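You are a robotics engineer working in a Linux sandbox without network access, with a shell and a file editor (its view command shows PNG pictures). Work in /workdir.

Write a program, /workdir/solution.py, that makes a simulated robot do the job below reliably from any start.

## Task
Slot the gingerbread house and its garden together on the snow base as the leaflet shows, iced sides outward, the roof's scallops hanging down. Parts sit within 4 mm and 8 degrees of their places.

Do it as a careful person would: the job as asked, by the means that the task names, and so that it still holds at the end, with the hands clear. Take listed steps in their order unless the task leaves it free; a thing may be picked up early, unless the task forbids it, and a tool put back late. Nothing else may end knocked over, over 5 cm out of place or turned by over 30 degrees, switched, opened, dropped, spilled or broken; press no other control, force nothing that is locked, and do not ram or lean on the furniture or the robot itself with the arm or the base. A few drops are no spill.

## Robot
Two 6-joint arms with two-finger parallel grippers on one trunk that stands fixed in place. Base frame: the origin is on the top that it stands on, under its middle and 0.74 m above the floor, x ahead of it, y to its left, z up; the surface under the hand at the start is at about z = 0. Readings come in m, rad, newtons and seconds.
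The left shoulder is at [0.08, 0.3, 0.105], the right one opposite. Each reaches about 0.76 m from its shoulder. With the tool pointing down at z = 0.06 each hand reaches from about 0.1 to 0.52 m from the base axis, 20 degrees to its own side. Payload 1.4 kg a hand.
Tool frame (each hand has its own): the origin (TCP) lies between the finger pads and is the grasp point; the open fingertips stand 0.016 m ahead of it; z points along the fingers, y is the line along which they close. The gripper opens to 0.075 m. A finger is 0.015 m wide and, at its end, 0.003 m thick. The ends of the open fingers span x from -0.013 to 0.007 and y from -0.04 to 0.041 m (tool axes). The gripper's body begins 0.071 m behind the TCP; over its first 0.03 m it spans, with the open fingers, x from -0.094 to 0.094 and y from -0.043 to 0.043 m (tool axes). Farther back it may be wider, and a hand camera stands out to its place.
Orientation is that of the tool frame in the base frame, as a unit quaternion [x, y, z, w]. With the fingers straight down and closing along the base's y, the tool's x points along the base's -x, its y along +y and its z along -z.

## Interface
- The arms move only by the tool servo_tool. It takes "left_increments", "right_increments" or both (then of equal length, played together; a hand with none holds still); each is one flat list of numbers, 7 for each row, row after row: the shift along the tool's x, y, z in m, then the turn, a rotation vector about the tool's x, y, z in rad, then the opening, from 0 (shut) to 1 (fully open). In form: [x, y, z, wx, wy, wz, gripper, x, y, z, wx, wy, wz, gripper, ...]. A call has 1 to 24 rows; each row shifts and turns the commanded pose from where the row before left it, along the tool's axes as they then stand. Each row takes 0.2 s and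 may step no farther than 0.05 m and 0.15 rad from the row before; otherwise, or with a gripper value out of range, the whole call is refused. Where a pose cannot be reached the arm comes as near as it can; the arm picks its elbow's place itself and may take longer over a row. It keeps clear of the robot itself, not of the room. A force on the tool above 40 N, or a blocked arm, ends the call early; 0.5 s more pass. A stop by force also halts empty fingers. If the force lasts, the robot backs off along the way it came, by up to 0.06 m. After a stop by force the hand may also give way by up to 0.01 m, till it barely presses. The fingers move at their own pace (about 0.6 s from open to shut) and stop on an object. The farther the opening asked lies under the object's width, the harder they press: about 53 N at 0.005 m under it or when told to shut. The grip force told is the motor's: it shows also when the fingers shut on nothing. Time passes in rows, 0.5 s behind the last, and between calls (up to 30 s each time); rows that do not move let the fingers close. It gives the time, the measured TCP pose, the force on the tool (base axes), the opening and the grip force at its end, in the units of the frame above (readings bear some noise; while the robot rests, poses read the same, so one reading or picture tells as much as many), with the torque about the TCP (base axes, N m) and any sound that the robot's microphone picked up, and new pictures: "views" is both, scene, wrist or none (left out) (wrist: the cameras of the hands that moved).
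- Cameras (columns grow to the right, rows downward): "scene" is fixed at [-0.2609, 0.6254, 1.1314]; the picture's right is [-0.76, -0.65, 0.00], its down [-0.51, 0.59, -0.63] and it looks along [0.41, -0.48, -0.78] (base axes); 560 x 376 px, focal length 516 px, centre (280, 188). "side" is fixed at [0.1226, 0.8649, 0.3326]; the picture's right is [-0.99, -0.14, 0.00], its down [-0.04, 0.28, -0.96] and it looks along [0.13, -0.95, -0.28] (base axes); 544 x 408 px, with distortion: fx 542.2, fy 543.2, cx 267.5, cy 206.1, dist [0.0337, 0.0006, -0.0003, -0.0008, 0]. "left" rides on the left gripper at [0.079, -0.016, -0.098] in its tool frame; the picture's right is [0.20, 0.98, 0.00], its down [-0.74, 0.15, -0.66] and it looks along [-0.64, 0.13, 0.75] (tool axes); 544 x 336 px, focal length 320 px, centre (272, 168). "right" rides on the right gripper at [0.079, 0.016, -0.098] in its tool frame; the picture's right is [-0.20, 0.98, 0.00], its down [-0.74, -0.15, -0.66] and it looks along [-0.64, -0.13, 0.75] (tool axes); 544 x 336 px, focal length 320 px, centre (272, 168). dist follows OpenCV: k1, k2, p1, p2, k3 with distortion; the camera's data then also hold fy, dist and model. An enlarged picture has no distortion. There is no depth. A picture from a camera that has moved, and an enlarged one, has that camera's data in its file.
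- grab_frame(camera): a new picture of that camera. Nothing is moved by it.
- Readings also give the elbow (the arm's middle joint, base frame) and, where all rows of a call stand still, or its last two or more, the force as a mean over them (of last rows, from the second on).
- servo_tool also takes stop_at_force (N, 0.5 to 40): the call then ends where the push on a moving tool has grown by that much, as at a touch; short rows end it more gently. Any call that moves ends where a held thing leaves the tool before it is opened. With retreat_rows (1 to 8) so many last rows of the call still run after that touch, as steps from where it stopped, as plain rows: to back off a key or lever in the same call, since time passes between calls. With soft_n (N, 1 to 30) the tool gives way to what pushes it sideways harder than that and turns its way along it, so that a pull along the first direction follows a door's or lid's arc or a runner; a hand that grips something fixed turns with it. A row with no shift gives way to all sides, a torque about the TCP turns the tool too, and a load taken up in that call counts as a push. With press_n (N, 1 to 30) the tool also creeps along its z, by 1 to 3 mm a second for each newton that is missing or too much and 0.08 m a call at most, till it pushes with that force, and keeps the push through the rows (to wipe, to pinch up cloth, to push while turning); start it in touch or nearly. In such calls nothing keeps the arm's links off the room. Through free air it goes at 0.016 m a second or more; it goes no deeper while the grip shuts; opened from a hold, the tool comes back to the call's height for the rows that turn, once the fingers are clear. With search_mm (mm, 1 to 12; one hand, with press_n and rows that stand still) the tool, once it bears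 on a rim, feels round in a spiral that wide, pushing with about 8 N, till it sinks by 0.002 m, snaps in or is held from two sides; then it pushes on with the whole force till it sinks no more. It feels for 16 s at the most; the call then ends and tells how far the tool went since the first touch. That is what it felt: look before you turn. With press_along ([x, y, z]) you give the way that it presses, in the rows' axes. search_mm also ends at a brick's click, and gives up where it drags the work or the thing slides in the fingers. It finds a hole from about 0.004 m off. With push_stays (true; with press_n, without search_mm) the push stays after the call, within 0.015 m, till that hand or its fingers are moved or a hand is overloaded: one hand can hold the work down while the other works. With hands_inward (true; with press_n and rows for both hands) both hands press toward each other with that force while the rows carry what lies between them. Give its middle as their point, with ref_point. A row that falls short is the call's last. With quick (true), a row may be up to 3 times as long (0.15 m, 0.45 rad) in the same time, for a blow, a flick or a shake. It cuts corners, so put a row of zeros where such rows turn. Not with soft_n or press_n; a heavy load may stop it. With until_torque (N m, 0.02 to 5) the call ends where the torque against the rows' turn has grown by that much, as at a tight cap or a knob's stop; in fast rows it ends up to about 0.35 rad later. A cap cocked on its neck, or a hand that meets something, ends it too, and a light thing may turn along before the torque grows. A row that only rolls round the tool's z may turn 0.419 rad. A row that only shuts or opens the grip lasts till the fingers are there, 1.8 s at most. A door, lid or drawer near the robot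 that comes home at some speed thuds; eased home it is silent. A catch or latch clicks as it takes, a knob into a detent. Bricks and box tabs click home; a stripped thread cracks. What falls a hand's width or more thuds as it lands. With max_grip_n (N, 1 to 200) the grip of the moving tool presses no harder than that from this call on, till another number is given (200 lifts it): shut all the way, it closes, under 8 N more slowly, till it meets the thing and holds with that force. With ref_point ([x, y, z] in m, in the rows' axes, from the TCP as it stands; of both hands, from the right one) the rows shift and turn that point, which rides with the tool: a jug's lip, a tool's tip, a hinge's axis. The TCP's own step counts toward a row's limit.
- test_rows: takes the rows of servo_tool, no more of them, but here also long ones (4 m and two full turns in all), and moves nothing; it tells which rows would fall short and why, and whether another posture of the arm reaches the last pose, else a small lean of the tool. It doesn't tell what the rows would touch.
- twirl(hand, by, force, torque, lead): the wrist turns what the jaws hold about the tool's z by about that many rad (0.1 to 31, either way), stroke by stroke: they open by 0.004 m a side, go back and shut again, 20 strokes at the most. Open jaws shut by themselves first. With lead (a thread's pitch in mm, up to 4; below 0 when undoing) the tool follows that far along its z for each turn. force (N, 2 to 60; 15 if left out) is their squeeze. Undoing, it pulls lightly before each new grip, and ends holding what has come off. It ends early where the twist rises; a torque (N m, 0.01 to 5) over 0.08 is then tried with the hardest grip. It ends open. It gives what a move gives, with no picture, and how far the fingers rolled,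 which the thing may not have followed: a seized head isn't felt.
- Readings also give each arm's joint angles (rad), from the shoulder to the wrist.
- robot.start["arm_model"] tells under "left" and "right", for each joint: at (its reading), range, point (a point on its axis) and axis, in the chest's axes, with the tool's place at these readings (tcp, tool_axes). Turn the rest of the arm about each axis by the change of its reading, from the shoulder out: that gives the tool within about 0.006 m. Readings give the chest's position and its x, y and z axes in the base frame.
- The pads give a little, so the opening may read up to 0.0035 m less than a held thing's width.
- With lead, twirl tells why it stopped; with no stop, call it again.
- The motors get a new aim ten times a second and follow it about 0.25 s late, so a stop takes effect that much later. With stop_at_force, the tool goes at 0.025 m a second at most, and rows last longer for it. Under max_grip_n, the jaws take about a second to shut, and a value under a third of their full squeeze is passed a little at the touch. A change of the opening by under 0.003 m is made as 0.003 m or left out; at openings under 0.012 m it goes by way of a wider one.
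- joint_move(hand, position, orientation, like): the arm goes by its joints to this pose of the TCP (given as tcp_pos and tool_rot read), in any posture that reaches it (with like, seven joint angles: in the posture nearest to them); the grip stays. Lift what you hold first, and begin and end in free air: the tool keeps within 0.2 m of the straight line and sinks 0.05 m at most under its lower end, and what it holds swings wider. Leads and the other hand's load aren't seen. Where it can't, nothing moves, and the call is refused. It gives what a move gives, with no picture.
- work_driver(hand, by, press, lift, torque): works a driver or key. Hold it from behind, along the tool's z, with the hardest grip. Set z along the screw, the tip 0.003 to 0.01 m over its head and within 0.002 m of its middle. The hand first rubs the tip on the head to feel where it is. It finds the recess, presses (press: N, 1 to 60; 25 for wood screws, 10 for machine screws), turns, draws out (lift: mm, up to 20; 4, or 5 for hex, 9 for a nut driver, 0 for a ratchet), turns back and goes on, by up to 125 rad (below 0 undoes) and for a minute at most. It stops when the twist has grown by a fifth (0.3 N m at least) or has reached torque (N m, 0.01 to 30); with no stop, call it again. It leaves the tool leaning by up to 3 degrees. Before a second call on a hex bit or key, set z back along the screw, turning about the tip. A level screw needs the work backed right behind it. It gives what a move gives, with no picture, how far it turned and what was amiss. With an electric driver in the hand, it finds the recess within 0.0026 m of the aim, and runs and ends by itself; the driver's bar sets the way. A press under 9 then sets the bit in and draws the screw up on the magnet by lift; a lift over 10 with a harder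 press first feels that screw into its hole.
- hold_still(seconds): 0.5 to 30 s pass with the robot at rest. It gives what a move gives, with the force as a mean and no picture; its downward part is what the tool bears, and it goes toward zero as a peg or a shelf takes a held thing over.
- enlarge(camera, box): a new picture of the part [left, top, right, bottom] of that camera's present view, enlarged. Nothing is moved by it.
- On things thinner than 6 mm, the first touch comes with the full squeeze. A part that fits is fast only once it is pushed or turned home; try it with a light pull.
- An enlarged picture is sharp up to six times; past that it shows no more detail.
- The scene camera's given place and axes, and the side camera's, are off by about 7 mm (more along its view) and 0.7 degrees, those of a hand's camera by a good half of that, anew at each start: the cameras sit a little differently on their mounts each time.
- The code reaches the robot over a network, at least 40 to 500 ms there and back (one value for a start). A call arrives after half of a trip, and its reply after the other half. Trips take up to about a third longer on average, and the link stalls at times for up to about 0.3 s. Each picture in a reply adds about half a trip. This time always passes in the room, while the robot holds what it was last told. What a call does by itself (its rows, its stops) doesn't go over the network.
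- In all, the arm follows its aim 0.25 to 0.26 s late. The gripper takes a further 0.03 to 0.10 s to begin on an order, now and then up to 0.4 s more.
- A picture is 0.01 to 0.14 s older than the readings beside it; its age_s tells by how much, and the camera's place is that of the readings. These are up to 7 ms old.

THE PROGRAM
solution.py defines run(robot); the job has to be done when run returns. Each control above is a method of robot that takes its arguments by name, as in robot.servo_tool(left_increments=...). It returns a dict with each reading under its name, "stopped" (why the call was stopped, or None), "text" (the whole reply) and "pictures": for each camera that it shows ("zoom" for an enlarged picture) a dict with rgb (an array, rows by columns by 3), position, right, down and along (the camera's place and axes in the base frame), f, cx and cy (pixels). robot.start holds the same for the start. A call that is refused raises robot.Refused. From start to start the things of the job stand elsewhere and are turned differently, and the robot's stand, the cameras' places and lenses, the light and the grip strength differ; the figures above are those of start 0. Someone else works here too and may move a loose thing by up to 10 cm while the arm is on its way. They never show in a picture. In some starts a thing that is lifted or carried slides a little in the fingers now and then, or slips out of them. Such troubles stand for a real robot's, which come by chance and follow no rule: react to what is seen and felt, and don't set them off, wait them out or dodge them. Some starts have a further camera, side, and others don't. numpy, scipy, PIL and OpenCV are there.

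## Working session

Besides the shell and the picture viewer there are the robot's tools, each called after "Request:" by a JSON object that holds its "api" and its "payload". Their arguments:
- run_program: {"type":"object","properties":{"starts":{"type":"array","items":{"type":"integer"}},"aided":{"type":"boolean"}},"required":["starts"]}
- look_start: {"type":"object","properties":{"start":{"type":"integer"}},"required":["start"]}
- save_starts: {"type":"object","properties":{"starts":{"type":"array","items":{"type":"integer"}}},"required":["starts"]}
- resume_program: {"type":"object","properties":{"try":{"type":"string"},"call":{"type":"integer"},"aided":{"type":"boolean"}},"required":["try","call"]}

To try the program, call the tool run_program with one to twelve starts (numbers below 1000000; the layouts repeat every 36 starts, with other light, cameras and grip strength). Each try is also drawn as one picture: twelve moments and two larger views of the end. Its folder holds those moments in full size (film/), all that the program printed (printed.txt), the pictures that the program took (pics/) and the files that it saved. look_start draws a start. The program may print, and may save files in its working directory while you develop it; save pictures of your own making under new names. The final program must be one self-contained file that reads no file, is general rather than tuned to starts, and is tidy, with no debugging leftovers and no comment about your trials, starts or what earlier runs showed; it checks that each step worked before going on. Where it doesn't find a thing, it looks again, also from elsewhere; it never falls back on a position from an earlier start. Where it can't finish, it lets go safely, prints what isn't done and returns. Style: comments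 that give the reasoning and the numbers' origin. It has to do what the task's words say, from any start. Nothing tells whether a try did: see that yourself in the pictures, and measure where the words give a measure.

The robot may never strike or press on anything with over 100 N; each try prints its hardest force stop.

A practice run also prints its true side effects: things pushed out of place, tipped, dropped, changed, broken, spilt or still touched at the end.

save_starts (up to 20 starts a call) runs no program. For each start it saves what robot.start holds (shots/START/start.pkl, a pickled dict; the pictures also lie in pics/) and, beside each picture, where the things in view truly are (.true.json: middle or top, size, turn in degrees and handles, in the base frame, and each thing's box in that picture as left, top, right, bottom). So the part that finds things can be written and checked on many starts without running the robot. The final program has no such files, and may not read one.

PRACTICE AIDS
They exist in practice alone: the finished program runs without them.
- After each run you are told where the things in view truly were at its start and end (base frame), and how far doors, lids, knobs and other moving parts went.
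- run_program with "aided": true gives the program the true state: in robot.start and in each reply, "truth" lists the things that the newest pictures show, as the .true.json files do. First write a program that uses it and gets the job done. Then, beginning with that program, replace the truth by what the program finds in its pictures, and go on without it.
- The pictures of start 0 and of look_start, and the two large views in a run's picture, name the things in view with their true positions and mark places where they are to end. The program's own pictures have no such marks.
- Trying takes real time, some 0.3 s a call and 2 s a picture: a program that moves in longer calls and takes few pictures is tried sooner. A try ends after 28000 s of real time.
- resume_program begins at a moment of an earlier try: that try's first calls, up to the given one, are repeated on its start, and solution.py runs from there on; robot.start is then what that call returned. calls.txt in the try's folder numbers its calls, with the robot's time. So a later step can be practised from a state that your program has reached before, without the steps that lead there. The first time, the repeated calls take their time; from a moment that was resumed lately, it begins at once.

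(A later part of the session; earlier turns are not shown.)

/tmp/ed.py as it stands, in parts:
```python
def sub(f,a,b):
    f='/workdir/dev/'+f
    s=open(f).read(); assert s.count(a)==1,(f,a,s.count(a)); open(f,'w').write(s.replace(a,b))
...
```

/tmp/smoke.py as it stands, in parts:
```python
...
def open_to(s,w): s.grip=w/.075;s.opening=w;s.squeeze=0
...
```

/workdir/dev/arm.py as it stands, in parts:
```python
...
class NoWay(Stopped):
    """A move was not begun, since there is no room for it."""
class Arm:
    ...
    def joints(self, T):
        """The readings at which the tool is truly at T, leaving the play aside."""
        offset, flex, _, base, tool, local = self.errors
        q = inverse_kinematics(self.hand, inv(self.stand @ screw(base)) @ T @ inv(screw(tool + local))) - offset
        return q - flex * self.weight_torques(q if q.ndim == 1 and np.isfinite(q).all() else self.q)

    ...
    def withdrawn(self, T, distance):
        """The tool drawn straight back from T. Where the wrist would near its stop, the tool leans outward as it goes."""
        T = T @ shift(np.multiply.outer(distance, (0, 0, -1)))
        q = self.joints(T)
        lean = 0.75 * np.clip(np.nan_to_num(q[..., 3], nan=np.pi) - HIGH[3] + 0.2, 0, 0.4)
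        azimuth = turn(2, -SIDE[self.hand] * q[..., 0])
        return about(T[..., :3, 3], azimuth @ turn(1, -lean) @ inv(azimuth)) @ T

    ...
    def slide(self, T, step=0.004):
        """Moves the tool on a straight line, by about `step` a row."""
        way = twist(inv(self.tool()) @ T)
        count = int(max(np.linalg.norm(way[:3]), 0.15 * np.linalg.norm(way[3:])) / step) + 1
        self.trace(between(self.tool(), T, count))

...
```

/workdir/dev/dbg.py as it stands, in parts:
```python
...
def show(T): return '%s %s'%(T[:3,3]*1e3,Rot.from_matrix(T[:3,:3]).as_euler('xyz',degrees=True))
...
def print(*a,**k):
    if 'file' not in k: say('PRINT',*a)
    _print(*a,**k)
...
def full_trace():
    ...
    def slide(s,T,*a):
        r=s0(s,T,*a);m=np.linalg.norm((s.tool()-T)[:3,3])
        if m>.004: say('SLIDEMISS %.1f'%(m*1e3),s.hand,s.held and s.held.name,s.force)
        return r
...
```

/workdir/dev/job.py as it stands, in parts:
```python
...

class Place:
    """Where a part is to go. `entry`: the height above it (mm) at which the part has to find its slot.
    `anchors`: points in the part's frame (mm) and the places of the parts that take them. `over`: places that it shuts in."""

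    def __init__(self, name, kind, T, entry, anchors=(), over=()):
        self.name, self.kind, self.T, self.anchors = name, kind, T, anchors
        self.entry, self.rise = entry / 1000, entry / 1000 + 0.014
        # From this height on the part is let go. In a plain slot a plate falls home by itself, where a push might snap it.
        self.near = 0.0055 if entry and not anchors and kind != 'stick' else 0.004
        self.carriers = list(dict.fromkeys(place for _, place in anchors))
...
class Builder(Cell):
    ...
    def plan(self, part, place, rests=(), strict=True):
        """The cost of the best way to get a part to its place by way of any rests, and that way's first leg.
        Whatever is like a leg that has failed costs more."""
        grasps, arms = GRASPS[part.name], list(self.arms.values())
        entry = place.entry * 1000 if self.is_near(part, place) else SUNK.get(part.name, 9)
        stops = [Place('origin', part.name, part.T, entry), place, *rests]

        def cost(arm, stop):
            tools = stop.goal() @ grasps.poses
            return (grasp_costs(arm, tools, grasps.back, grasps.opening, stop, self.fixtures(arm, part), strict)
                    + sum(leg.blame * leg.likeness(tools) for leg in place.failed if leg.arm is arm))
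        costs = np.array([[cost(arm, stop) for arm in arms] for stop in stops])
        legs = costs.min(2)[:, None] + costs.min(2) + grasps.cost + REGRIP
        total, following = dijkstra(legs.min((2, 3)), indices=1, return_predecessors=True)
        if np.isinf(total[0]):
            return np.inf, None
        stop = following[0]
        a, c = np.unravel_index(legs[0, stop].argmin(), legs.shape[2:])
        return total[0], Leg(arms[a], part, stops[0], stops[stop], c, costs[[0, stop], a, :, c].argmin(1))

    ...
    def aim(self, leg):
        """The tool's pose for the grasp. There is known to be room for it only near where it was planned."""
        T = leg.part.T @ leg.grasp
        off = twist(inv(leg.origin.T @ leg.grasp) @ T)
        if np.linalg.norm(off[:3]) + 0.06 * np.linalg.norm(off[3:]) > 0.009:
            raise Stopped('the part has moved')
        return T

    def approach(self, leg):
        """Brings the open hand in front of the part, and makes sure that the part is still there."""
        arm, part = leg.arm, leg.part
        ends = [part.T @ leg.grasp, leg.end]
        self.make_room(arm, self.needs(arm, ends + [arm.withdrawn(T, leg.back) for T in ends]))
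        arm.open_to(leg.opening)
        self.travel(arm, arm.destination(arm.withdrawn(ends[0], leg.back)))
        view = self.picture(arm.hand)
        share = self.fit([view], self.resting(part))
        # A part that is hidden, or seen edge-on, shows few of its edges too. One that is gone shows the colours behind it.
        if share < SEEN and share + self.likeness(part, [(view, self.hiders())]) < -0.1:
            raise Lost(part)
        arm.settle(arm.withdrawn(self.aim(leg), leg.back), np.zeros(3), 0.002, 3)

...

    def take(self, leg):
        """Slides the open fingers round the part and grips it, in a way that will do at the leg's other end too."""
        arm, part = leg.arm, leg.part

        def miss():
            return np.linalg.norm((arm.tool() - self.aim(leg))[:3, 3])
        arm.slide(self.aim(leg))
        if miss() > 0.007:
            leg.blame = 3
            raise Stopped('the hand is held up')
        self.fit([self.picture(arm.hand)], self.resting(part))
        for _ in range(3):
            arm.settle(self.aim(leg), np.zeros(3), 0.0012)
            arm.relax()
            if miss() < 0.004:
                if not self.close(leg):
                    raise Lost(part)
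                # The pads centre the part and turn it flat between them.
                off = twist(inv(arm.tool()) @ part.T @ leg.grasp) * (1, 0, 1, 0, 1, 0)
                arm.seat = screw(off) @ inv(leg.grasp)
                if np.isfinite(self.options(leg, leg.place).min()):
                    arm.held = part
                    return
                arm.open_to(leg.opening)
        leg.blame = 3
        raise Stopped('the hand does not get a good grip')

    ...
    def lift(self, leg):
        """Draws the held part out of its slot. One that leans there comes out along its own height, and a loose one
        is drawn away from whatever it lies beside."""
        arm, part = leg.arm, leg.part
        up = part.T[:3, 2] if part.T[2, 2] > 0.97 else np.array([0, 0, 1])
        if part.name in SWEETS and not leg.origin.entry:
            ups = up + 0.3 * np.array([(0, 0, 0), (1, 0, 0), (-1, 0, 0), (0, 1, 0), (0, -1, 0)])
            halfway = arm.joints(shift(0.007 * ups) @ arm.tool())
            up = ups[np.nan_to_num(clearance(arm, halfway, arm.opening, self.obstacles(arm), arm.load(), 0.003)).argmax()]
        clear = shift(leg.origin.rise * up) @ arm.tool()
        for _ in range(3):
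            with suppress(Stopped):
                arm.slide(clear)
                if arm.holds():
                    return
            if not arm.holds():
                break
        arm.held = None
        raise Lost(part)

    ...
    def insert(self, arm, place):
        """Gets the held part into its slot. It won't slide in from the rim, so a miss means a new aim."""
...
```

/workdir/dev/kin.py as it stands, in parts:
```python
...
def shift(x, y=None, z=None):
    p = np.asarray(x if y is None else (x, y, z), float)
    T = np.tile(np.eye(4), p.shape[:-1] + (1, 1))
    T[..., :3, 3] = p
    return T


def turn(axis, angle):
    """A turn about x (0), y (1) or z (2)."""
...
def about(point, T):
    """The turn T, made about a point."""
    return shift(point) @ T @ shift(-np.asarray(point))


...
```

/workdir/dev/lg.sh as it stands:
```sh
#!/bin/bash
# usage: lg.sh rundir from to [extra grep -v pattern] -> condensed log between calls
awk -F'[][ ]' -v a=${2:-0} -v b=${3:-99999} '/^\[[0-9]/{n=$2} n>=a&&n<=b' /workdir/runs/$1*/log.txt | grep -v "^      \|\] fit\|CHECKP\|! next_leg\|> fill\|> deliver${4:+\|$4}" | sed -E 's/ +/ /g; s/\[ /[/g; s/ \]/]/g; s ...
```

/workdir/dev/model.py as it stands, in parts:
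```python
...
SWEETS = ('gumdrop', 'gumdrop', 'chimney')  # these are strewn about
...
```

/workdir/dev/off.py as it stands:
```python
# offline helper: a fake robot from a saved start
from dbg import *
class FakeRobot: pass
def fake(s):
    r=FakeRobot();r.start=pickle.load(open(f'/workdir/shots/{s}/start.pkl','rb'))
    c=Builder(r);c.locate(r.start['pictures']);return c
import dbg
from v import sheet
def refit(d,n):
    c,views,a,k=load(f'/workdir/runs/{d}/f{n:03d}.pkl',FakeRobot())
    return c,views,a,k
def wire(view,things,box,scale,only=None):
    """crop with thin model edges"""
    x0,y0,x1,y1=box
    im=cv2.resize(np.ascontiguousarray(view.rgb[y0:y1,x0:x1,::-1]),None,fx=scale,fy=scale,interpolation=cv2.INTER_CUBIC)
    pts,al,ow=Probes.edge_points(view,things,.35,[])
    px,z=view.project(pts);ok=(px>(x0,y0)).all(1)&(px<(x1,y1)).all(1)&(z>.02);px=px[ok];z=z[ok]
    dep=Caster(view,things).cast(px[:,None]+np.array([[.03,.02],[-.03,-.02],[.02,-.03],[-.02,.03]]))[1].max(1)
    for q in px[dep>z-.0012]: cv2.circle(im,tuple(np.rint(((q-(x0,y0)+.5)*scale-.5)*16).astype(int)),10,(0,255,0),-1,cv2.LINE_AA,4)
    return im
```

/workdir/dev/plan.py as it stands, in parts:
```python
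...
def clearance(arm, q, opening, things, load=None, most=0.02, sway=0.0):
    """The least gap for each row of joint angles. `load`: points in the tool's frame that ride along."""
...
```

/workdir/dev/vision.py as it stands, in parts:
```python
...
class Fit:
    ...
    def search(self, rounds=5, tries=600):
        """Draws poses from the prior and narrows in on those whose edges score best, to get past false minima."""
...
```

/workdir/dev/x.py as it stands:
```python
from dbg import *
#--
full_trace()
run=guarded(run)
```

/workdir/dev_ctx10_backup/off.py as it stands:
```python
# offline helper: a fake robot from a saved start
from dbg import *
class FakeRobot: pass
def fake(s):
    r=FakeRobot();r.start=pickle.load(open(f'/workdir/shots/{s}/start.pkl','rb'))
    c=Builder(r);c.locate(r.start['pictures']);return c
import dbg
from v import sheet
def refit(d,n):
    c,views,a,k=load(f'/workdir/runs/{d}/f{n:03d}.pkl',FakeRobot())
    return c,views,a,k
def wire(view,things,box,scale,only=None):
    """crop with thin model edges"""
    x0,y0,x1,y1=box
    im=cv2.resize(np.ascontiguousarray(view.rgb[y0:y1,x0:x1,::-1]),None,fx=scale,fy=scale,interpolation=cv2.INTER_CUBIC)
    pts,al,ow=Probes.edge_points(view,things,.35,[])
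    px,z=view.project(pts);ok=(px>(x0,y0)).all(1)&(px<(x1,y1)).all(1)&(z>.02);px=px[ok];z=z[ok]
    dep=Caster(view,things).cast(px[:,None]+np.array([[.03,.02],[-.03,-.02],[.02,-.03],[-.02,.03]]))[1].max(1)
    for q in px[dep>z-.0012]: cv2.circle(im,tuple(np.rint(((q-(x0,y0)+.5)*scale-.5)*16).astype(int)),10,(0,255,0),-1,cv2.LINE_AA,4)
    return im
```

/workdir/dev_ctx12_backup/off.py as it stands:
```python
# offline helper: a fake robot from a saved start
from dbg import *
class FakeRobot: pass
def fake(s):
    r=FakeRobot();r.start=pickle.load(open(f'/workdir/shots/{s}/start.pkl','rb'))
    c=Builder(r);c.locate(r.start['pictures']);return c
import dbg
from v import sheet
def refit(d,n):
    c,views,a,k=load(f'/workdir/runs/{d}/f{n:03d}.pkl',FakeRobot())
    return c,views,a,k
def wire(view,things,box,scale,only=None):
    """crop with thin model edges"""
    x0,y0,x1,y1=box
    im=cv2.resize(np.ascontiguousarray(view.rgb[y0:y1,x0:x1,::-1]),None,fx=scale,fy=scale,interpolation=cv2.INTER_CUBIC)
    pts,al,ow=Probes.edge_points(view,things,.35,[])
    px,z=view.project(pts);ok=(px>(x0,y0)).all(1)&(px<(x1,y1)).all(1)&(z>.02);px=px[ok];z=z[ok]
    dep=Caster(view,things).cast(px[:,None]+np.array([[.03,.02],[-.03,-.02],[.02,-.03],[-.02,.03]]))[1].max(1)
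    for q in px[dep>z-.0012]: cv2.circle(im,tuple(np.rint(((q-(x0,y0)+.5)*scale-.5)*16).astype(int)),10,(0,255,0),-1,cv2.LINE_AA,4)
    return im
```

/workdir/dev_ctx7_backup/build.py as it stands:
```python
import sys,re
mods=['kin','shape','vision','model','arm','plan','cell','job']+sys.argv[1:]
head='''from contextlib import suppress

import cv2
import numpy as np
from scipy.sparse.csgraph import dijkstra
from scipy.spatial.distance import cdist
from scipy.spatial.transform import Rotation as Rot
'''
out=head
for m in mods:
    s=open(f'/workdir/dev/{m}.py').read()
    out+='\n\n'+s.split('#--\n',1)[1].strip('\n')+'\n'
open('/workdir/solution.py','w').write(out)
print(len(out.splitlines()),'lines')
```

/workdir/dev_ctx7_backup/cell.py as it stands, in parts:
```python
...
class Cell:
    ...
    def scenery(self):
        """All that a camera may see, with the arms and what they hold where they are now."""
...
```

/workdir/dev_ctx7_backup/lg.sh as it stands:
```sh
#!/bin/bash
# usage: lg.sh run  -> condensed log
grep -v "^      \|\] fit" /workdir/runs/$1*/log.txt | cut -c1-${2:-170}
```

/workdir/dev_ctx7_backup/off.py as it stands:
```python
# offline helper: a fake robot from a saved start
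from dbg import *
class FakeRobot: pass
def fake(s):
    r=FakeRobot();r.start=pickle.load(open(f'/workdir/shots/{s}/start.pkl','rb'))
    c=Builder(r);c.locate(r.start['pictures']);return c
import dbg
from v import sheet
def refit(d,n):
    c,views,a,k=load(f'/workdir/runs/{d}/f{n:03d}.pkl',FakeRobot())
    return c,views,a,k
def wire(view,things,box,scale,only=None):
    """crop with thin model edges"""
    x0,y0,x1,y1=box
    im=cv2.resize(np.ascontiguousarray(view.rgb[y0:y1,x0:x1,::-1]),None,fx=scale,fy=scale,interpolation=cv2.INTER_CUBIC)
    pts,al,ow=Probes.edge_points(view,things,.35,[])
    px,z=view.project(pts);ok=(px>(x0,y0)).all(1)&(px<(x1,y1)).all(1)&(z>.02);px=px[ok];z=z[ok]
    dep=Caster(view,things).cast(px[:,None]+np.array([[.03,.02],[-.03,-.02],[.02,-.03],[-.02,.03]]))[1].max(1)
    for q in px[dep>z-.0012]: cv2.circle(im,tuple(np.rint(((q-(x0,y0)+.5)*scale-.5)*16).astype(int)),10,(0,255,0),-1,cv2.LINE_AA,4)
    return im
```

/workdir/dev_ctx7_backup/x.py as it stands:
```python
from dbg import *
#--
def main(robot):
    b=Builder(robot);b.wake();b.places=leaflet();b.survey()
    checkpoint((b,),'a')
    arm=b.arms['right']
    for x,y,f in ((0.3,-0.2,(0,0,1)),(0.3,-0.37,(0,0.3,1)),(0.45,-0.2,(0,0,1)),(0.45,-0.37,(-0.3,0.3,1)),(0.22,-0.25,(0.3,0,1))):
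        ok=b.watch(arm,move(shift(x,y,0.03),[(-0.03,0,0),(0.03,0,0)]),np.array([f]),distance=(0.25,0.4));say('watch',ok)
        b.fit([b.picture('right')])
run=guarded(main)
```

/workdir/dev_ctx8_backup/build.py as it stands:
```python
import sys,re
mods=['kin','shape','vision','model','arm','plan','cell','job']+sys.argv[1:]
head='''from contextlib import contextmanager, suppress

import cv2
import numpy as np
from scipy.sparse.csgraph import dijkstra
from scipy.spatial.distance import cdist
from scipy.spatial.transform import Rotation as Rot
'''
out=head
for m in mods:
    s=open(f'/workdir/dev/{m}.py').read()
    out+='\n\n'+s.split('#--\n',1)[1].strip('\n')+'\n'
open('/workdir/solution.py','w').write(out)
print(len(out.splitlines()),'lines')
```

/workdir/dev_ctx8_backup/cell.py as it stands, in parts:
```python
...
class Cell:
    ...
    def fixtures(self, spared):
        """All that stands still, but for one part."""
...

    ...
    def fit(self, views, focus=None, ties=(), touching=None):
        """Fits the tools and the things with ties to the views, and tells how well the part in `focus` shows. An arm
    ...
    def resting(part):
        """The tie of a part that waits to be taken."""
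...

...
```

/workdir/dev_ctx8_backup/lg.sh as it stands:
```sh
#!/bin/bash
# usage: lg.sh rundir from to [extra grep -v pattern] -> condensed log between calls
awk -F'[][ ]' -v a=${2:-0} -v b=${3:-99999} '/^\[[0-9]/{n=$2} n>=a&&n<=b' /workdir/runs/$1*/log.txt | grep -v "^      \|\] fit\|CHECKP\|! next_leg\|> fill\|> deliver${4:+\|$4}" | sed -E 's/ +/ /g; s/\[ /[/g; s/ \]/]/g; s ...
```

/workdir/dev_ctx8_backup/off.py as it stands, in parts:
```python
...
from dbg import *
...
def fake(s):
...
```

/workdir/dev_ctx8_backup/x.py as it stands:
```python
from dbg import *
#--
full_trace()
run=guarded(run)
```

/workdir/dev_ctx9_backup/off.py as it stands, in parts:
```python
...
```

Request:
{"api": "run_program", "payload": {"starts": [110,81,37,78,88,91]}}

```text
start 110: the program ran to its end; ended at 1994 s after 1105 calls; force stops 0; side effects: none; picture: runs/070_start110/film.png
truly, at the start (base frame, m): gingerbread side wall middle [0.19, 0.15, 0.047], turned -90.0 degrees; gingerbread side wall middle [0.26, 0.15, 0.047], turned -90.0 degrees; gingerbread door gable middle [0.35, -0.3, 0.071], turned -90.0 degrees; gingerbread window gable middle [0.425, -0.292, 0.071], turned -90.0 degrees; gingerbread roof panel middle [0.34, 0.15, 0.045], turned -90.0 degrees; gingerbread roof panel middle [0.415, 0.15, 0.045], turned -90.0 degrees; gingerbread ridge strip middle [0.25, 0.292, 0.026], turned -90.0 degrees; gingerbread chimney middle [0.285, -0.472, 0.027], turned -79.0 degrees; gumdrop middle [0.238, -0.348, 0.02], turned -142.0 degrees; peppermint stick middle [0.335, -0.445, 0.042], turned -90.0 degrees; gingerbread fence middle [0.19, -0.255, 0.03], turned -90.0 degrees; gumdrop middle [0.302, -0.287, 0.02], turned -14.0 degrees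; peppermint stick middle [0.405, -0.445, 0.042], turned -90.0 degrees; gingerbread fence middle [0.19, -0.345, 0.03], turned -90.0 degrees; gingerbread fir tree middle [0.27, -0.255, 0.05], turned -90.0 degrees; gingerbread man middle [0.27, -0.34, 0.047], turned -90.0 degrees
truly, at the end (base frame, m): gingerbread side wall middle [0.345, -0.03, 0.052], turned 180.0 degrees; gingerbread side wall middle [0.344, -0.12, 0.052], turned 0.0 degrees; gingerbread door gable middle [0.292, -0.074, 0.086], turned -90.0 degrees; gingerbread window gable middle [0.397, -0.074, 0.086], turned 89.0 degrees; gingerbread roof panel middle [0.345, -0.033, 0.106], turned 180.0 degrees; gingerbread roof panel middle [0.343, -0.115, 0.106], turned 0.0 degrees; gingerbread ridge strip middle [0.345, -0.073, 0.14], turned -90.0 degrees; gingerbread chimney middle [0.345, -0.073, 0.159], turned -90.0 degrees; gumdrop middle [0.315, -0.073, 0.152], turned -148.0 degrees; peppermint stick middle [0.252, -0.049, 0.047], turned 0.0 degrees; gingerbread fence middle [0.188, -0.015, 0.035], turned -90.0 degrees; gumdrop middle [0.377, -0.073, 0.152], turned 20.0 degrees; peppermint stick middle [0.252, -0.102, 0.047], turned -165.0 degrees; gingerbread fence middle [0.188, -0.135, 0.035], turned -90.0 degrees; gingerbread fir tree middle [0.238, -0.004, 0.055], turned -90.0 degrees; gingerbread man middle [0.238, -0.148, 0.052], turned -90.0 degrees
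The house and its garden stand.

start 81: the program ran to its end; ended at 1350 s after 635 calls; force stops 0; side effects: none; picture: runs/070_start81/film.png
truly, at the start (base frame, m): gingerbread side wall middle [0.19, 0.15, 0.047], turned -90.0 degrees; gingerbread side wall middle [0.26, 0.15, 0.047], turned -90.0 degrees; gingerbread door gable middle [0.35, -0.3, 0.071], turned -90.0 degrees; gingerbread window gable middle [0.434, -0.295, 0.071], turned -90.0 degrees; gingerbread roof panel middle [0.34, 0.15, 0.045], turned -90.0 degrees; gingerbread roof panel middle [0.415, 0.15, 0.045], turned -90.0 degrees; gingerbread ridge strip middle [0.25, 0.292, 0.026], turned -90.0 degrees; gingerbread chimney middle [0.066, -0.445, 0.018], turned -144.0 degrees; gumdrop middle [0.209, -0.399, 0.02], turned -4.0 degrees; peppermint stick middle [0.335, -0.445, 0.042], turned -90.0 degrees; gingerbread fence middle [0.19, -0.255, 0.03], turned -90.0 degrees; gumdrop middle [0.412, -0.483, 0.02], turned 99.0 degrees; peppermint stick middle [0.405, -0.445, 0.042], turned -90.0 degrees; gingerbread fence middle [0.19, -0.345, 0.03], turned -90.0 degrees; gingerbread fir tree middle [0.27, -0.255, 0.05], turned -90.0 degrees; gingerbread man middle [0.27, -0.34, 0.047], turned -90.0 degrees
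truly, at the end (base frame, m): gingerbread side wall middle [0.344, -0.03, 0.052], turned -180.0 degrees; gingerbread side wall middle [0.344, -0.12, 0.052], turned 0.0 degrees; gingerbread door gable middle [0.292, -0.076, 0.086], turned -90.0 degrees; gingerbread window gable middle [0.438, -0.295, 0.072], turned -90.0 degrees; gingerbread roof panel middle [0.34, 0.15, 0.045], turned -90.0 degrees; gingerbread roof panel middle [0.415, 0.15, 0.045], turned -90.0 degrees; gingerbread ridge strip middle [0.25, 0.292, 0.026], turned -90.0 degrees; gingerbread chimney middle [0.066, -0.445, 0.018], turned -144.0 degrees; gumdrop middle [0.209, -0.399, 0.02], turned -4.0 degrees; peppermint stick middle [0.252, -0.05, 0.047], turned -165.0 degrees; gingerbread fence middle [0.188, -0.015, 0.035], turned -90.0 degrees; gumdrop middle [0.412, -0.483, 0.02], turned 99.0 degrees; peppermint stick middle [0.252, -0.101, 0.047], turned 59.0 degrees; gingerbread fence middle [0.188, -0.135, 0.035], turned -90.0 degrees; gingerbread fir tree middle [0.238, -0.004, 0.055], turned -90.0 degrees; gingerbread man middle [0.238, -0.148, 0.052], turned -90.0 degrees
window gable: the hand is held up
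window gable: the part has moved
window gable: no part was found that a hand can take there
window gable: no part was found that a hand can take there
window gable: no part was found that a hand can take there
window gable: no part was found that a hand can take there
Not done: window gable, left roof, right roof, ridge, back gumdrop, front gumdrop, chimney

start 37: the program ran to its end; ended at 2324 s after 1211 calls; force stops 0; side effects: none; picture: runs/070_start37/film.png
truly, at the start (base frame, m): gingerbread side wall middle [0.24, 0.25, 0.047], turned -90.0 degrees; gingerbread side wall middle [0.31, 0.25, 0.047], turned -90.0 degrees; gingerbread door gable middle [0.4, -0.2, 0.071], turned -90.0 degrees; gingerbread window gable middle [0.475, -0.2, 0.071], turned -90.0 degrees; gingerbread roof panel middle [0.39, 0.25, 0.045], turned -90.0 degrees; gingerbread roof panel middle [0.465, 0.25, 0.045], turned -90.0 degrees; gingerbread ridge strip middle [0.3, 0.392, 0.026], turned -90.0 degrees; gingerbread chimney middle [0.22, -0.331, 0.027], turned 45.0 degrees; gumdrop middle [0.278, -0.219, 0.02], turned -85.0 degrees; peppermint stick middle [0.385, -0.345, 0.042], turned -90.0 degrees; gingerbread fence middle [0.24, -0.155, 0.03], turned -90.0 degrees; gumdrop middle [0.367, -0.204, 0.02], turned 131.0 degrees; peppermint stick middle [0.455, -0.345, 0.042], turned -90.0 degrees; gingerbread fence middle [0.24, -0.245, 0.03], turned -90.0 degrees; gingerbread fir tree middle [0.32, -0.155, 0.05], turned -90.0 degrees; gingerbread man middle [0.32, -0.24, 0.047], turned -90.0 degrees
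truly, at the end (base frame, m): gingerbread side wall middle [0.394, -0.019, 0.052], turned 0.0 degrees; gingerbread side wall middle [0.394, 0.071, 0.052], turned -180.0 degrees; gingerbread door gable middle [0.342, 0.026, 0.086], turned -90.0 degrees; gingerbread window gable middle [0.446, 0.026, 0.086], turned 90.0 degrees; gingerbread roof panel middle [0.394, 0.067, 0.106], turned 180.0 degrees; gingerbread roof panel middle [0.394, -0.015, 0.106], turned 0.0 degrees; gingerbread ridge strip middle [0.394, 0.027, 0.14], turned -90.0 degrees; gingerbread chimney middle [0.395, 0.027, 0.159], turned 0.0 degrees; gumdrop middle [0.364, 0.027, 0.152], turned 164.0 degrees; peppermint stick middle [0.302, 0.051, 0.047], turned -15.0 degrees; gingerbread fence middle [0.238, 0.084, 0.035], turned -89.0 degrees; gumdrop middle [0.426, 0.027, 0.152], turned -104.0 degrees; peppermint stick middle [0.302, -0.001, 0.047], turned -180.0 degrees; gingerbread fence middle [0.238, -0.035, 0.035], turned -90.0 degrees; gingerbread fir tree middle [0.288, 0.096, 0.055], turned -90.0 degrees; gingerbread man middle [0.287, -0.048, 0.052], turned -90.0 degrees
The house and its garden stand.

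start 78: the program ran to its end; ended at 2008 s after 1204 calls; force stops 0; side effects: none; picture: runs/070_start78/film.png
truly, at the start (base frame, m): gingerbread side wall middle [0.24, 0.25, 0.047], turned -90.0 degrees; gingerbread side wall middle [0.31, 0.25, 0.047], turned -90.0 degrees; gingerbread door gable middle [0.4, -0.2, 0.071], turned -90.0 degrees; gingerbread window gable middle [0.475, -0.2, 0.071], turned -90.0 degrees; gingerbread roof panel middle [0.39, 0.25, 0.045], turned -90.0 degrees; gingerbread roof panel middle [0.465, 0.25, 0.045], turned -90.0 degrees; gingerbread ridge strip middle [0.3, 0.392, 0.026], turned -90.0 degrees; gingerbread chimney middle [0.452, -0.31, 0.027], turned -139.0 degrees; gumdrop middle [0.201, -0.137, 0.011], turned 70.0 degrees; peppermint stick middle [0.385, -0.345, 0.042], turned -90.0 degrees; gingerbread fence middle [0.24, -0.155, 0.03], turned -90.0 degrees; gumdrop middle [0.28, -0.121, 0.02], turned 37.0 degrees; peppermint stick middle [0.455, -0.345, 0.042], turned -90.0 degrees; gingerbread fence middle [0.24, -0.245, 0.03], turned -90.0 degrees; gingerbread fir tree middle [0.32, -0.155, 0.05], turned -90.0 degrees; gingerbread man middle [0.32, -0.24, 0.047], turned -90.0 degrees
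truly, at the end (base frame, m): gingerbread side wall middle [0.394, -0.019, 0.052], turned 0.0 degrees; gingerbread side wall middle [0.394, 0.071, 0.052], turned -180.0 degrees; gingerbread door gable middle [0.342, 0.026, 0.086], turned -90.0 degrees; gingerbread window gable middle [0.446, 0.026, 0.086], turned 90.0 degrees; gingerbread roof panel middle [0.396, 0.067, 0.106], turned -180.0 degrees; gingerbread roof panel middle [0.394, -0.015, 0.106], turned 0.0 degrees; gingerbread ridge strip middle [0.394, 0.027, 0.14], turned -90.0 degrees; gingerbread chimney middle [0.394, 0.026, 0.159], turned -91.0 degrees; gumdrop middle [0.364, 0.027, 0.152], turned 29.0 degrees; peppermint stick middle [0.302, 0.051, 0.047], turned -150.0 degrees; gingerbread fence middle [0.238, 0.085, 0.035], turned -90.0 degrees; gumdrop middle [0.425, 0.026, 0.152], turned -61.0 degrees; peppermint stick middle [0.302, -0.001, 0.047], turned 180.0 degrees; gingerbread fence middle [0.238, -0.035, 0.035], turned -90.0 degrees; gingerbread fir tree middle [0.288, 0.096, 0.055], turned -90.0 degrees; gingerbread man middle [0.287, -0.047, 0.052], turned -90.0 degrees
The house and its garden stand.

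start 88: the program ran to its end; ended at 2554 s after 1237 calls; force stops 0; side effects: none; picture: runs/070_start88/film.png
truly, at the start (base frame, m): gingerbread side wall middle [0.24, 0.3, 0.047], turned -90.0 degrees; gingerbread side wall middle [0.31, 0.3, 0.047], turned -90.0 degrees; gingerbread door gable middle [0.4, -0.15, 0.071], turned -90.0 degrees; gingerbread window gable middle [0.475, -0.15, 0.071], turned -90.0 degrees; gingerbread roof panel middle [0.39, 0.3, 0.045], turned -90.0 degrees; gingerbread roof panel middle [0.465, 0.3, 0.045], turned -90.0 degrees; gingerbread ridge strip middle [0.3, 0.442, 0.026], turned -90.0 degrees; gingerbread chimney middle [0.183, -0.124, 0.01], turned 86.0 degrees; gumdrop middle [0.49, -0.354, 0.011], turned 12.0 degrees; peppermint stick middle [0.385, -0.295, 0.042], turned -90.0 degrees; gingerbread fence middle [0.24, -0.105, 0.03], turned -90.0 degrees; gumdrop middle [0.363, -0.247, 0.02], turned -12.0 degrees; peppermint stick middle [0.455, -0.295, 0.042], turned -90.0 degrees; gingerbread fence middle [0.24, -0.195, 0.03], turned -90.0 degrees; gingerbread fir tree middle [0.32, -0.105, 0.05], turned -90.0 degrees; gingerbread man middle [0.32, -0.19, 0.047], turned -90.0 degrees
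truly, at the end (base frame, m): gingerbread side wall middle [0.394, 0.031, 0.052], turned 0.0 degrees; gingerbread side wall middle [0.395, 0.121, 0.052], turned 180.0 degrees; gingerbread door gable middle [0.343, 0.076, 0.086], turned -90.0 degrees; gingerbread window gable middle [0.446, 0.076, 0.086], turned 90.0 degrees; gingerbread roof panel middle [0.394, 0.117, 0.106], turned 180.0 degrees; gingerbread roof panel middle [0.394, 0.035, 0.106], turned 0.0 degrees; gingerbread ridge strip middle [0.395, 0.076, 0.14], turned -90.0 degrees; gingerbread chimney middle [0.395, 0.076, 0.159], turned -90.0 degrees; gumdrop middle [0.364, 0.076, 0.152], turned 64.0 degrees; peppermint stick middle [0.302, 0.049, 0.047], turned -180.0 degrees; gingerbread fence middle [0.238, 0.134, 0.035], turned -90.0 degrees; gumdrop middle [0.426, 0.076, 0.152], turned 14.0 degrees; peppermint stick middle [0.302, 0.101, 0.047], turned -30.0 degrees; gingerbread fence middle [0.238, 0.015, 0.035], turned -90.0 degrees; gingerbread fir tree middle [0.288, 0.147, 0.055], turned -90.0 degrees; gingerbread man middle [0.288, 0.002, 0.052], turned -90.0 degrees
The house and its garden stand.

start 91: the program ran to its end; ended at 2326 s after 1370 calls; force stops 0; side effects: none; picture: runs/070_start91/film.png
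truly, at the start (base frame, m): gingerbread side wall middle [0.24, 0.3, 0.047], turned -90.0 degrees; gingerbread side wall middle [0.31, 0.3, 0.047], turned -90.0 degrees; gingerbread door gable middle [0.4, -0.15, 0.071], turned -90.0 degrees; gingerbread window gable middle [0.475, -0.15, 0.071], turned -90.0 degrees; gingerbread roof panel middle [0.39, 0.3, 0.045], turned -90.0 degrees; gingerbread roof panel middle [0.465, 0.3, 0.045], turned -90.0 degrees; gingerbread ridge strip middle [0.3, 0.442, 0.026], turned -90.0 degrees; gingerbread chimney middle [0.256, -0.284, 0.027], turned 7.0 degrees; gumdrop middle [0.353, -0.181, 0.02], turned -108.0 degrees; peppermint stick middle [0.385, -0.295, 0.042], turned -90.0 degrees; gingerbread fence middle [0.24, -0.105, 0.03], turned -90.0 degrees; gumdrop middle [0.369, -0.104, 0.02], turned -58.0 degrees; peppermint stick middle [0.455, -0.295, 0.042], turned -90.0 degrees; gingerbread fence middle [0.24, -0.195, 0.03], turned -90.0 degrees; gingerbread fir tree middle [0.32, -0.105, 0.05], turned -90.0 degrees; gingerbread man middle [0.32, -0.19, 0.047], turned -90.0 degrees
truly, at the end (base frame, m): gingerbread side wall middle [0.394, 0.03, 0.052], turned 0.0 degrees; gingerbread side wall middle [0.394, 0.12, 0.052], turned 180.0 degrees; gingerbread door gable middle [0.342, 0.075, 0.086], turned -90.0 degrees; gingerbread window gable middle [0.446, 0.076, 0.086], turned 90.0 degrees; gingerbread roof panel middle [0.394, 0.117, 0.106], turned -180.0 degrees; gingerbread roof panel middle [0.394, 0.035, 0.106], turned 0.0 degrees; gingerbread ridge strip middle [0.394, 0.076, 0.14], turned -90.0 degrees; gingerbread chimney middle [0.393, 0.076, 0.159], turned -89.0 degrees; gumdrop middle [0.363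, 0.075, 0.152], turned 47.0 degrees; peppermint stick middle [0.301, 0.1, 0.047], turned -15.0 degrees; gingerbread fence middle [0.238, 0.135, 0.035], turned -90.0 degrees; gumdrop middle [0.425, 0.076, 0.152], turned 53.0 degrees; peppermint stick middle [0.301, 0.048, 0.047], turned 165.0 degrees; gingerbread fence middle [0.238, 0.014, 0.035], turned -90.0 degrees; gingerbread fir tree middle [0.288, 0.147, 0.055], turned -90.0 degrees; gingerbread man middle [0.287, 0.003, 0.052], turned -90.0 degrees
back gumdrop: the hand is held up
The house and its garden stand.
```

```bash
cd /workdir/dev; awk '/===== window gable/{c++} c==1' /workdir/runs/070_start81/log.txt | awk '/===== door/{exit} {print}' | cut -c1-210 | head -40; grep -n "> find\|> spot" /workdir/runs/070_start81/log.txt | cut -c1-140 | head -12
```

```text
[174 365] ===== window gable
[174 365] CHECKPOINT 02 call 174
[174 367]   > next_leg (0) window gable EMPTY right [ 475. -200.   12.] [0. 0. 0.] -> window gable [447.  25.  27.] [  0.   0. 180.] grasp [ 0.   3.5 72.1] [180.  30.  90.] w7
[184 386] fit 34 0.5s x2 share 0.24 | right f320 0.52 d[-0.   0.3  0.4  0.7 -0.3 -0.8]
      window 0.26 at [ 475. -200.   12.] [0. 0. 0.] sd [0.8 1.9 0.3 5.  8.2 8.6]
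[184 386]   > likeness (0) window [ 475. -200.   12.] [0. 0. 0.] -0.06
[184 386]   settle (0) [-0.3  0.5 -1.1 -5.8 -1.2 -3.3] (0.002, 3)
[184 386]   > approach (10) right tcp [ 474.7 -164.5  138.6] [168.6  27.1  84.2] open 21.3 F0.1 
[185 391] SLIDEMISS 7.3 right None [-1.2  2.1  3.3]
[185 391]   ! take Stopped ['the hand is held up'] 
[187 396] PRINT window gable: the hand is held up
[187 397]   > next_leg (0) window gable EMPTY right [ 475. -200.   12.] [0. 0. 0.] -> window gable [447.  25.  27.] [  0.   0. 180.] grasp [ 0.   3.5 72.1] [-180.  -30.  -90.] w7
[192 405] fit 35 0.4s x2W share 0.73 | right f320 0.66 d[-0.9 -0.6  0.   1.3 -2.3  1.8]
      window 0.73 at [ 473.8 -194.6   13.4] [ 0.  14.1  0. ] sd [0.3 0.3 0.7 3.  4.8 3.4]
[192 405]   ! approach Stopped ['the part has moved'] 
[192 405] PRINT window gable: the part has moved
[192 417]   > next_leg (0) window gable EMPTY 
[192 417] PRINT window gable: no part was found that a hand can take there
[192 417]   > fill (18) window gable EMPTY 
14:[43 64]   > spot (0) gumdrop 0.72 [ 258.8 -299.1    9. ] [  0.    0.  -75.5]
17:[50 87]   > spot (0) gumdrop 0.80 [ 258.7 -298.7    9. ] [  0.   0. -56.]
19:[50 87]   > find (7) gumdrop [ 258.8 -299.     9. ] [ -0.   0. -56.] True
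20:[50 96]   > spot (0) gumdrop 0.70 [ 462.4 -383.5    9. ] [ 0.  0. 10.]
23:[56 122]   > spot (0) gumdrop 0.75 [ 462.3 -383.5    9. ] [0.  0.  8.9]
25:[56 123]   > find (6) gumdrop [ 462.2 -383.3    9. ] [0.  0.1 8.9] True
26:[56 134]   > spot (0) chimney 0.58 [ 116.5 -348.5    0. ] [   0.    0. -129.]
29:[63 163]   > spot (0) chimney 0.69 [ 115.2 -345.9    0. ] [   0.    0. -156.]
31:[63 163]   > find (7) chimney [ 115.4 -345.4   -0.1] [   0.3   -0.6 -145.8] True
```

```bash
cd /workdir/dev; cat > /tmp/a1.py <<'E'
import re,glob,collections
R=collections.defaultdict(list)
for f in sorted(glob.glob('/workdir/runs/07*/log.txt')):
    last=None
    for l in open(f):
        if m:=re.match(r'\[\d+ \d+\] fit (\d+) .* share ([\d.]+)',l): last=[m[1],float(m[2]),None]
        elif (m:=re.match(r'      (\w+) [\d.]+ at',l)) and last and not last[2]: last[2]=m[1]
        if re.search(r'[>!] approach',l) and last and last[2]: R[last[2]].append(last[1])
for k,v in R.items(): print(k,sorted(v)[:12],len(v))
E
python3 /tmp/a1.py; cat > /tmp/a2.py <<'E'
import sys,warnings;sys.path.insert(0,'/workdir/dev');warnings.simplefilter('ignore')
from off import *
for tilt in (.15,.2,.24):
    c,views,a,k=refit('070_start81',34);part=a[0].thing
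    s=c.fit(views,c.resting(part),upsets=turn(1,np.array([-tilt,tilt])));print(tilt,s,show(part.T))
cv2.imwrite('/tmp/o.png',wire(views[0],c.scenery(),(100,0,444,300),2))
E
python3 /tmp/a2.py; for d in /workdir/runs/070_*; do echo "== $d"; grep -E "REPLY|  ! |REGAIN|SLIDEMISS ([7-9]|[1-9][0-9])\.|SEATJUMP|straighten.*True|CAP|insert.*False" $d/log.txt | cut -c1-130 | head -8; done
```

```text
wall [0.74, 0.74, 0.76, 0.77, 0.83, 0.85, 0.86, 0.87, 0.88, 0.89, 0.89, 0.94] 12
window [0.24, 0.54, 0.68, 0.73, 0.73, 0.76, 0.76, 0.86, 0.87, 0.9, 0.91] 11
door [0.61, 0.68, 0.69, 0.72, 0.73, 0.77] 6
roof [0.36, 0.52, 0.55, 0.57, 0.58, 0.67, 0.7, 0.79, 0.81, 0.87, 0.92, 0.92] 13
ridge [0.69, 0.69, 0.79, 0.8, 0.8, 0.8, 0.85, 0.86] 8
gumdrop [0.21, 0.44, 0.49, 0.49, 0.51, 0.53, 0.54, 0.55, 0.58, 0.66, 0.68, 0.69] 21
chimney [0.66, 0.66, 0.67, 0.68, 0.75, 0.9] 6
stick [0.37, 0.46, 0.47, 0.53, 0.56, 0.58, 0.65, 0.67, 0.69, 0.7, 0.71, 0.71] 12
tree [0.57, 0.59, 0.61, 0.64, 0.83, 0.88] 6
man [0.4, 0.42, 0.42, 0.56, 0.56, 0.64] 6
fence [0.23, 0.47, 0.51, 0.51, 0.55, 0.55, 0.64, 0.7, 0.71, 0.72, 0.74, 0.76] 13
0.15 0.7876106194690266 [ 473.7 -195.5   11.9] [-0.3  9.8 -0.5]
0.2 0.7876106194690266 [ 473.6 -195.3   11.9] [-0.3  9.8 -0.5]
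0.24 0.7758620689655172 [ 473.6 -195.4   12. ] [-0.3  9.8 -0.5]
== /workdir/runs/070_start110
[236 484] SEATJUMP 39 [ 6.9 -0.2 -4.3 -3.4  1.5 -3.3] share 0.78
== /workdir/runs/070_start37
[1038 2121] SEATJUMP 153 [-2.  -0.3  1.9  0.3  0.9 -1.3] share 0.42
== /workdir/runs/070_start78
== /workdir/runs/070_start81
[185 391] SLIDEMISS 7.3 right None [-1.2  2.1  3.3]
[185 391]   ! take Stopped ['the hand is held up'] 
[192 405]   ! approach Stopped ['the part has moved'] 
== /workdir/runs/070_start88
[208 446] SLIDEMISS 10.6 right window [3.  6.9 1. ]
== /workdir/runs/070_start91
[588 1080] SLIDEMISS 7.5 left None [-1.4  0.5  0.2]
[588 1080]   ! take Stopped ['the hand is held up'] 
[931 1613] SEATJUMP 135 [  0.4  -0.1  -1.3   1.  -52.7  -0.6] share 0.71
[1309 2305]   > straighten (21) ridge [394.   26.5 132.4] [ 0.1  0.4 -0.4] True
[1348 2364]   > straighten (23) ridge [394.6  25.9 131.8] [ 0.3  0.3 -0.2] True
```

View /tmp/o.png

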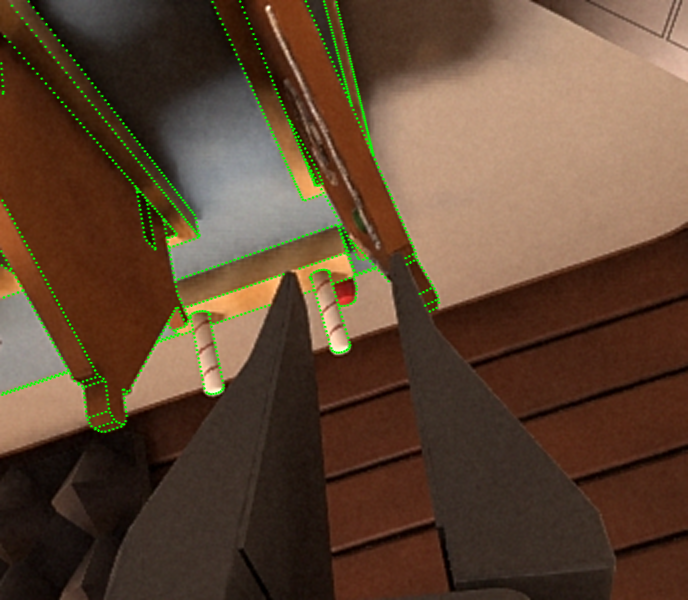

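```bash
cd /workdir/dev; cat > /tmp/e9.py <<'E'
import sys;sys.path.insert(0,'/tmp')
from ed import *
sub('job.py','''class Place:
''','''def is_slotted(part):
    """Whether this is a plate that stands in a slot. It has room to lean there by up to 15 degrees."""
    return part.name not in (*SWEETS, 'stick', 'ridge') and part.T[2, 2] > 0.95 and part.T[2, 3] < 0.02


def upright(part):
    """The pose in which a part is gripped. The wrist can't follow a plate that leans much, so that is stood up first."""
    lean = np.arcsin(-part.T[2, 0]) if is_slotted(part) else 0
    return part.T @ about((0, 0, 0.0045), turn(1, -lean)) if abs(lean) > 0.05 else part.T


class Place:
''')
sub('job.py',"Place('origin', part.name, part.T, entry)","Place('origin', part.name, upright(part), entry)")
sub('job.py',"        T = leg.part.T @ leg.grasp\n","        T = upright(leg.part) @ leg.grasp\n")
sub('job.py',"ends = [part.T @ leg.grasp, leg.end]","ends = [self.aim(leg), leg.end]")
sub('job.py',"        share = self.fit([view], self.resting(part))\n","        share = self.fit([view], self.resting(part), upsets=turn(1, np.array([-0.18, 0.18])) if is_slotted(part) else ())\n")
sub('job.py','''    def take(self, leg):''','''    def stand_up(self, leg):
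        """Straddles a leaning plate with the fingers wider apart, and draws it upright."""
        arm, part, T, wide = leg.arm, leg.part, self.aim(leg), leg.opening + 0.025
        astride = shift(1.2 * (part.T @ leg.grasp - T)[:3, 3] * (1, 1, 0)) @ T
        if not clearance(arm, arm.joints(astride)[None], wide, self.fixtures(arm, part))[0] > 0:
            raise NoWay('no room beside the leaning part')
        arm.open_to(wide)
        for stage in (arm.withdrawn(astride, leg.back), astride, T):
            arm.slide(stage)
        arm.open_to(leg.opening)
        part.T = upright(part)

    def take(self, leg):''')
sub('job.py','''        arm.slide(self.aim(leg))
        if miss() > 0.007:''','''        if upright(part) is part.T:
            arm.slide(self.aim(leg))
        else:
            self.stand_up(leg)
        if miss() > 0.007:''')
sub('job.py',"up = part.T[:3, 2] if part.T[2, 2] > 0.97","up = upright(part)[:3, 2] if part.T[2, 2] > 0.97")
E
python3 /tmp/e9.py; python3 /tmp/smoke.py 2>&1 | tail -3 & timeout 500 python3 /tmp/p1.py 070_start81 2>&1 | grep -E "chimney|gumdrop" | cut -c1-170; wait; ./lg.sh 070_start91 575 590 | cut -c1-200 | tail -6
```

```text
070_start81 stand [ 41.6 102.3   0. ] [-0.   0.   0.1] [('gumdrop', '[ 258.8 -299.     9. ] [ -0.   0. -56.]'), ('gumdrop', '[ 462.2 -383.3    9. ] [0.  0.1 8.9]'), ('chi
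back gumdrop   right -> back gumdrop cost [4.19, 4.2, 4.19, 4.2] grasp [-3.4  0.  24.6] [180.  15. 180.]  33s
front gumdrop  right -> front gumdrop cost [3.78] grasp [ 0.   3.4 24.6] [180.  15.  90.]  1s
chimney        right -> chimney      cost [1.74] grasp [-2.4  0.  32.6] [-180.   20. -180.]  1s
[]
587 settle (2) [0.7 -0.5 0.6 0.3 1.9 2.2] (0.002, 3)
587 > approach (10) left tcp [362.3 -148.8 55.4] [-179.9 15.1 145.1] open 30.7 F0.1 
588 SLIDEMISS 7.5 left None [-1.4 0.5 0.2]
588 ! take Stopped ['the hand is held up'] 
590 PRINT back gumdrop: the hand is held up
590 > next_leg (0) back gumdrop right [368.9 -154.1 9.] [-0. 0. 10.] -> rest [280. -200. 9.] [0. 0. 45.] grasp [-0. 0. 25.] [180. 0. 165.] w17
```

```bash
cd /workdir/dev; python3 /tmp/cl.py 070_start91 585 589 left 2>&1 | cut -c1-250 | head -14; cp x_full.py x.py; sed -i "s/say('SLIDEMISS %.1f'%(m\*1e3),s.hand,s.held and s.held.name,s.force)/say('SLIDEMISS %.1f'%(m*1e3),s.hand,s.held and s.held.name,s.force,'in tool',twist(inv(T)@s.tool())*1e3,'dq',(s.q-s.joints(T))*1e3)/" dbg.py; python3 build.py dbg x
```

```text
585 grab_frame ['camera']   None None None None None None
586 servo_tool ['left_increments'] 1 [31. 31.] 951.3 [0.3586, -0.0974, 0.0566] 0.0307 0.1 [1.0, 0.0, -1.0] None
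587 servo_tool ['left_increments'] 1 [31. 31.] 952.2 [0.3609, -0.0982, 0.0589] 0.0307 0.1 [-3.5, 3.2, -1.7] None
588 servo_tool ['left_increments'] 6 [31. 31.] 954.0 [0.3596, -0.1008, 0.0306] 0.0307 0.0 [-1.4, 0.5, 0.2] None
589 servo_tool ['left_increments'] 3 [31. 31.] 955.3 [0.3601, -0.1006, 0.0306] 0.0307 0.0 [2.2, -4.3, 1.2] None
2493 lines
```

```bash
cd /workdir/dev; grep "CHECKPOINT 0[12]" /workdir/runs/070_start81/log.txt; sed 's/@RUN/070_start81/; s/@CK/01/; s/@UPTO/10/' x_res.py > x.py; python3 build.py dbg x
```

```text
[121 264] CHECKPOINT 01 call 121
[174 365] CHECKPOINT 02 call 174
[572 1238] CHECKPOINT 02 call 572
[591 1290] CHECKPOINT 02 call 591
[612 1347] CHECKPOINT 02 call 612
2500 lines
```

Request:
{"api": "resume_program", "payload": {"try": "070_start81", "call": 121}}

```text
start 81: the program ran to its end; ended at 1224 s after 575 calls; force stops 0; side effects: none; picture: runs/071_start81/film.png
truly, at the start (base frame, m): gingerbread side wall middle [0.19, 0.15, 0.047], turned -90.0 degrees; gingerbread side wall middle [0.26, 0.15, 0.047], turned -90.0 degrees; gingerbread door gable middle [0.35, -0.3, 0.071], turned -90.0 degrees; gingerbread window gable middle [0.434, -0.295, 0.071], turned -90.0 degrees; gingerbread roof panel middle [0.34, 0.15, 0.045], turned -90.0 degrees; gingerbread roof panel middle [0.415, 0.15, 0.045], turned -90.0 degrees; gingerbread ridge strip middle [0.25, 0.292, 0.026], turned -90.0 degrees; gingerbread chimney middle [0.066, -0.445, 0.018], turned -144.0 degrees; gumdrop middle [0.209, -0.399, 0.02], turned -4.0 degrees; peppermint stick middle [0.335, -0.445, 0.042], turned -90.0 degrees; gingerbread fence middle [0.19, -0.255, 0.03], turned -90.0 degrees; gumdrop middle [0.412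, -0.483, 0.02], turned 99.0 degrees; peppermint stick middle [0.405, -0.445, 0.042], turned -90.0 degrees; gingerbread fence middle [0.19, -0.345, 0.03], turned -90.0 degrees; gingerbread fir tree middle [0.27, -0.255, 0.05], turned -90.0 degrees; gingerbread man middle [0.27, -0.34, 0.047], turned -90.0 degrees
truly, at the end (base frame, m): gingerbread side wall middle [0.344, -0.029, 0.052], turned -180.0 degrees; gingerbread side wall middle [0.344, -0.119, 0.052], turned 0.0 degrees; gingerbread door gable middle [0.292, -0.074, 0.086], turned -90.0 degrees; gingerbread window gable middle [0.396, -0.074, 0.086], turned 90.0 degrees; gingerbread roof panel middle [0.345, -0.033, 0.106], turned 180.0 degrees; gingerbread roof panel middle [0.344, -0.115, 0.106], turned 0.0 degrees; gingerbread ridge strip middle [0.344, -0.074, 0.14], turned -90.0 degrees; gingerbread chimney middle [0.344, -0.074, 0.159], turned 0.0 degrees; gumdrop middle [0.375, -0.074, 0.152], turned -142.0 degrees; peppermint stick middle [0.335, -0.445, 0.042], turned -90.0 degrees; gingerbread fence middle [0.19, -0.255, 0.03], turned -90.0 degrees; gumdrop middle [0.313, -0.074, 0.152], turned -135.0 degrees; peppermint stick middle [0.405, -0.445, 0.042], turned -90.0 degrees; gingerbread fence middle [0.19, -0.345, 0.03], turned -90.0 degrees; gingerbread fir tree middle [0.27, -0.255, 0.05], turned -90.0 degrees; gingerbread man middle [0.27, -0.34, 0.047], turned -90.0 degrees
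['left stick', 'right stick', 'tree', 'man', 'left fence', 'right fence']
```

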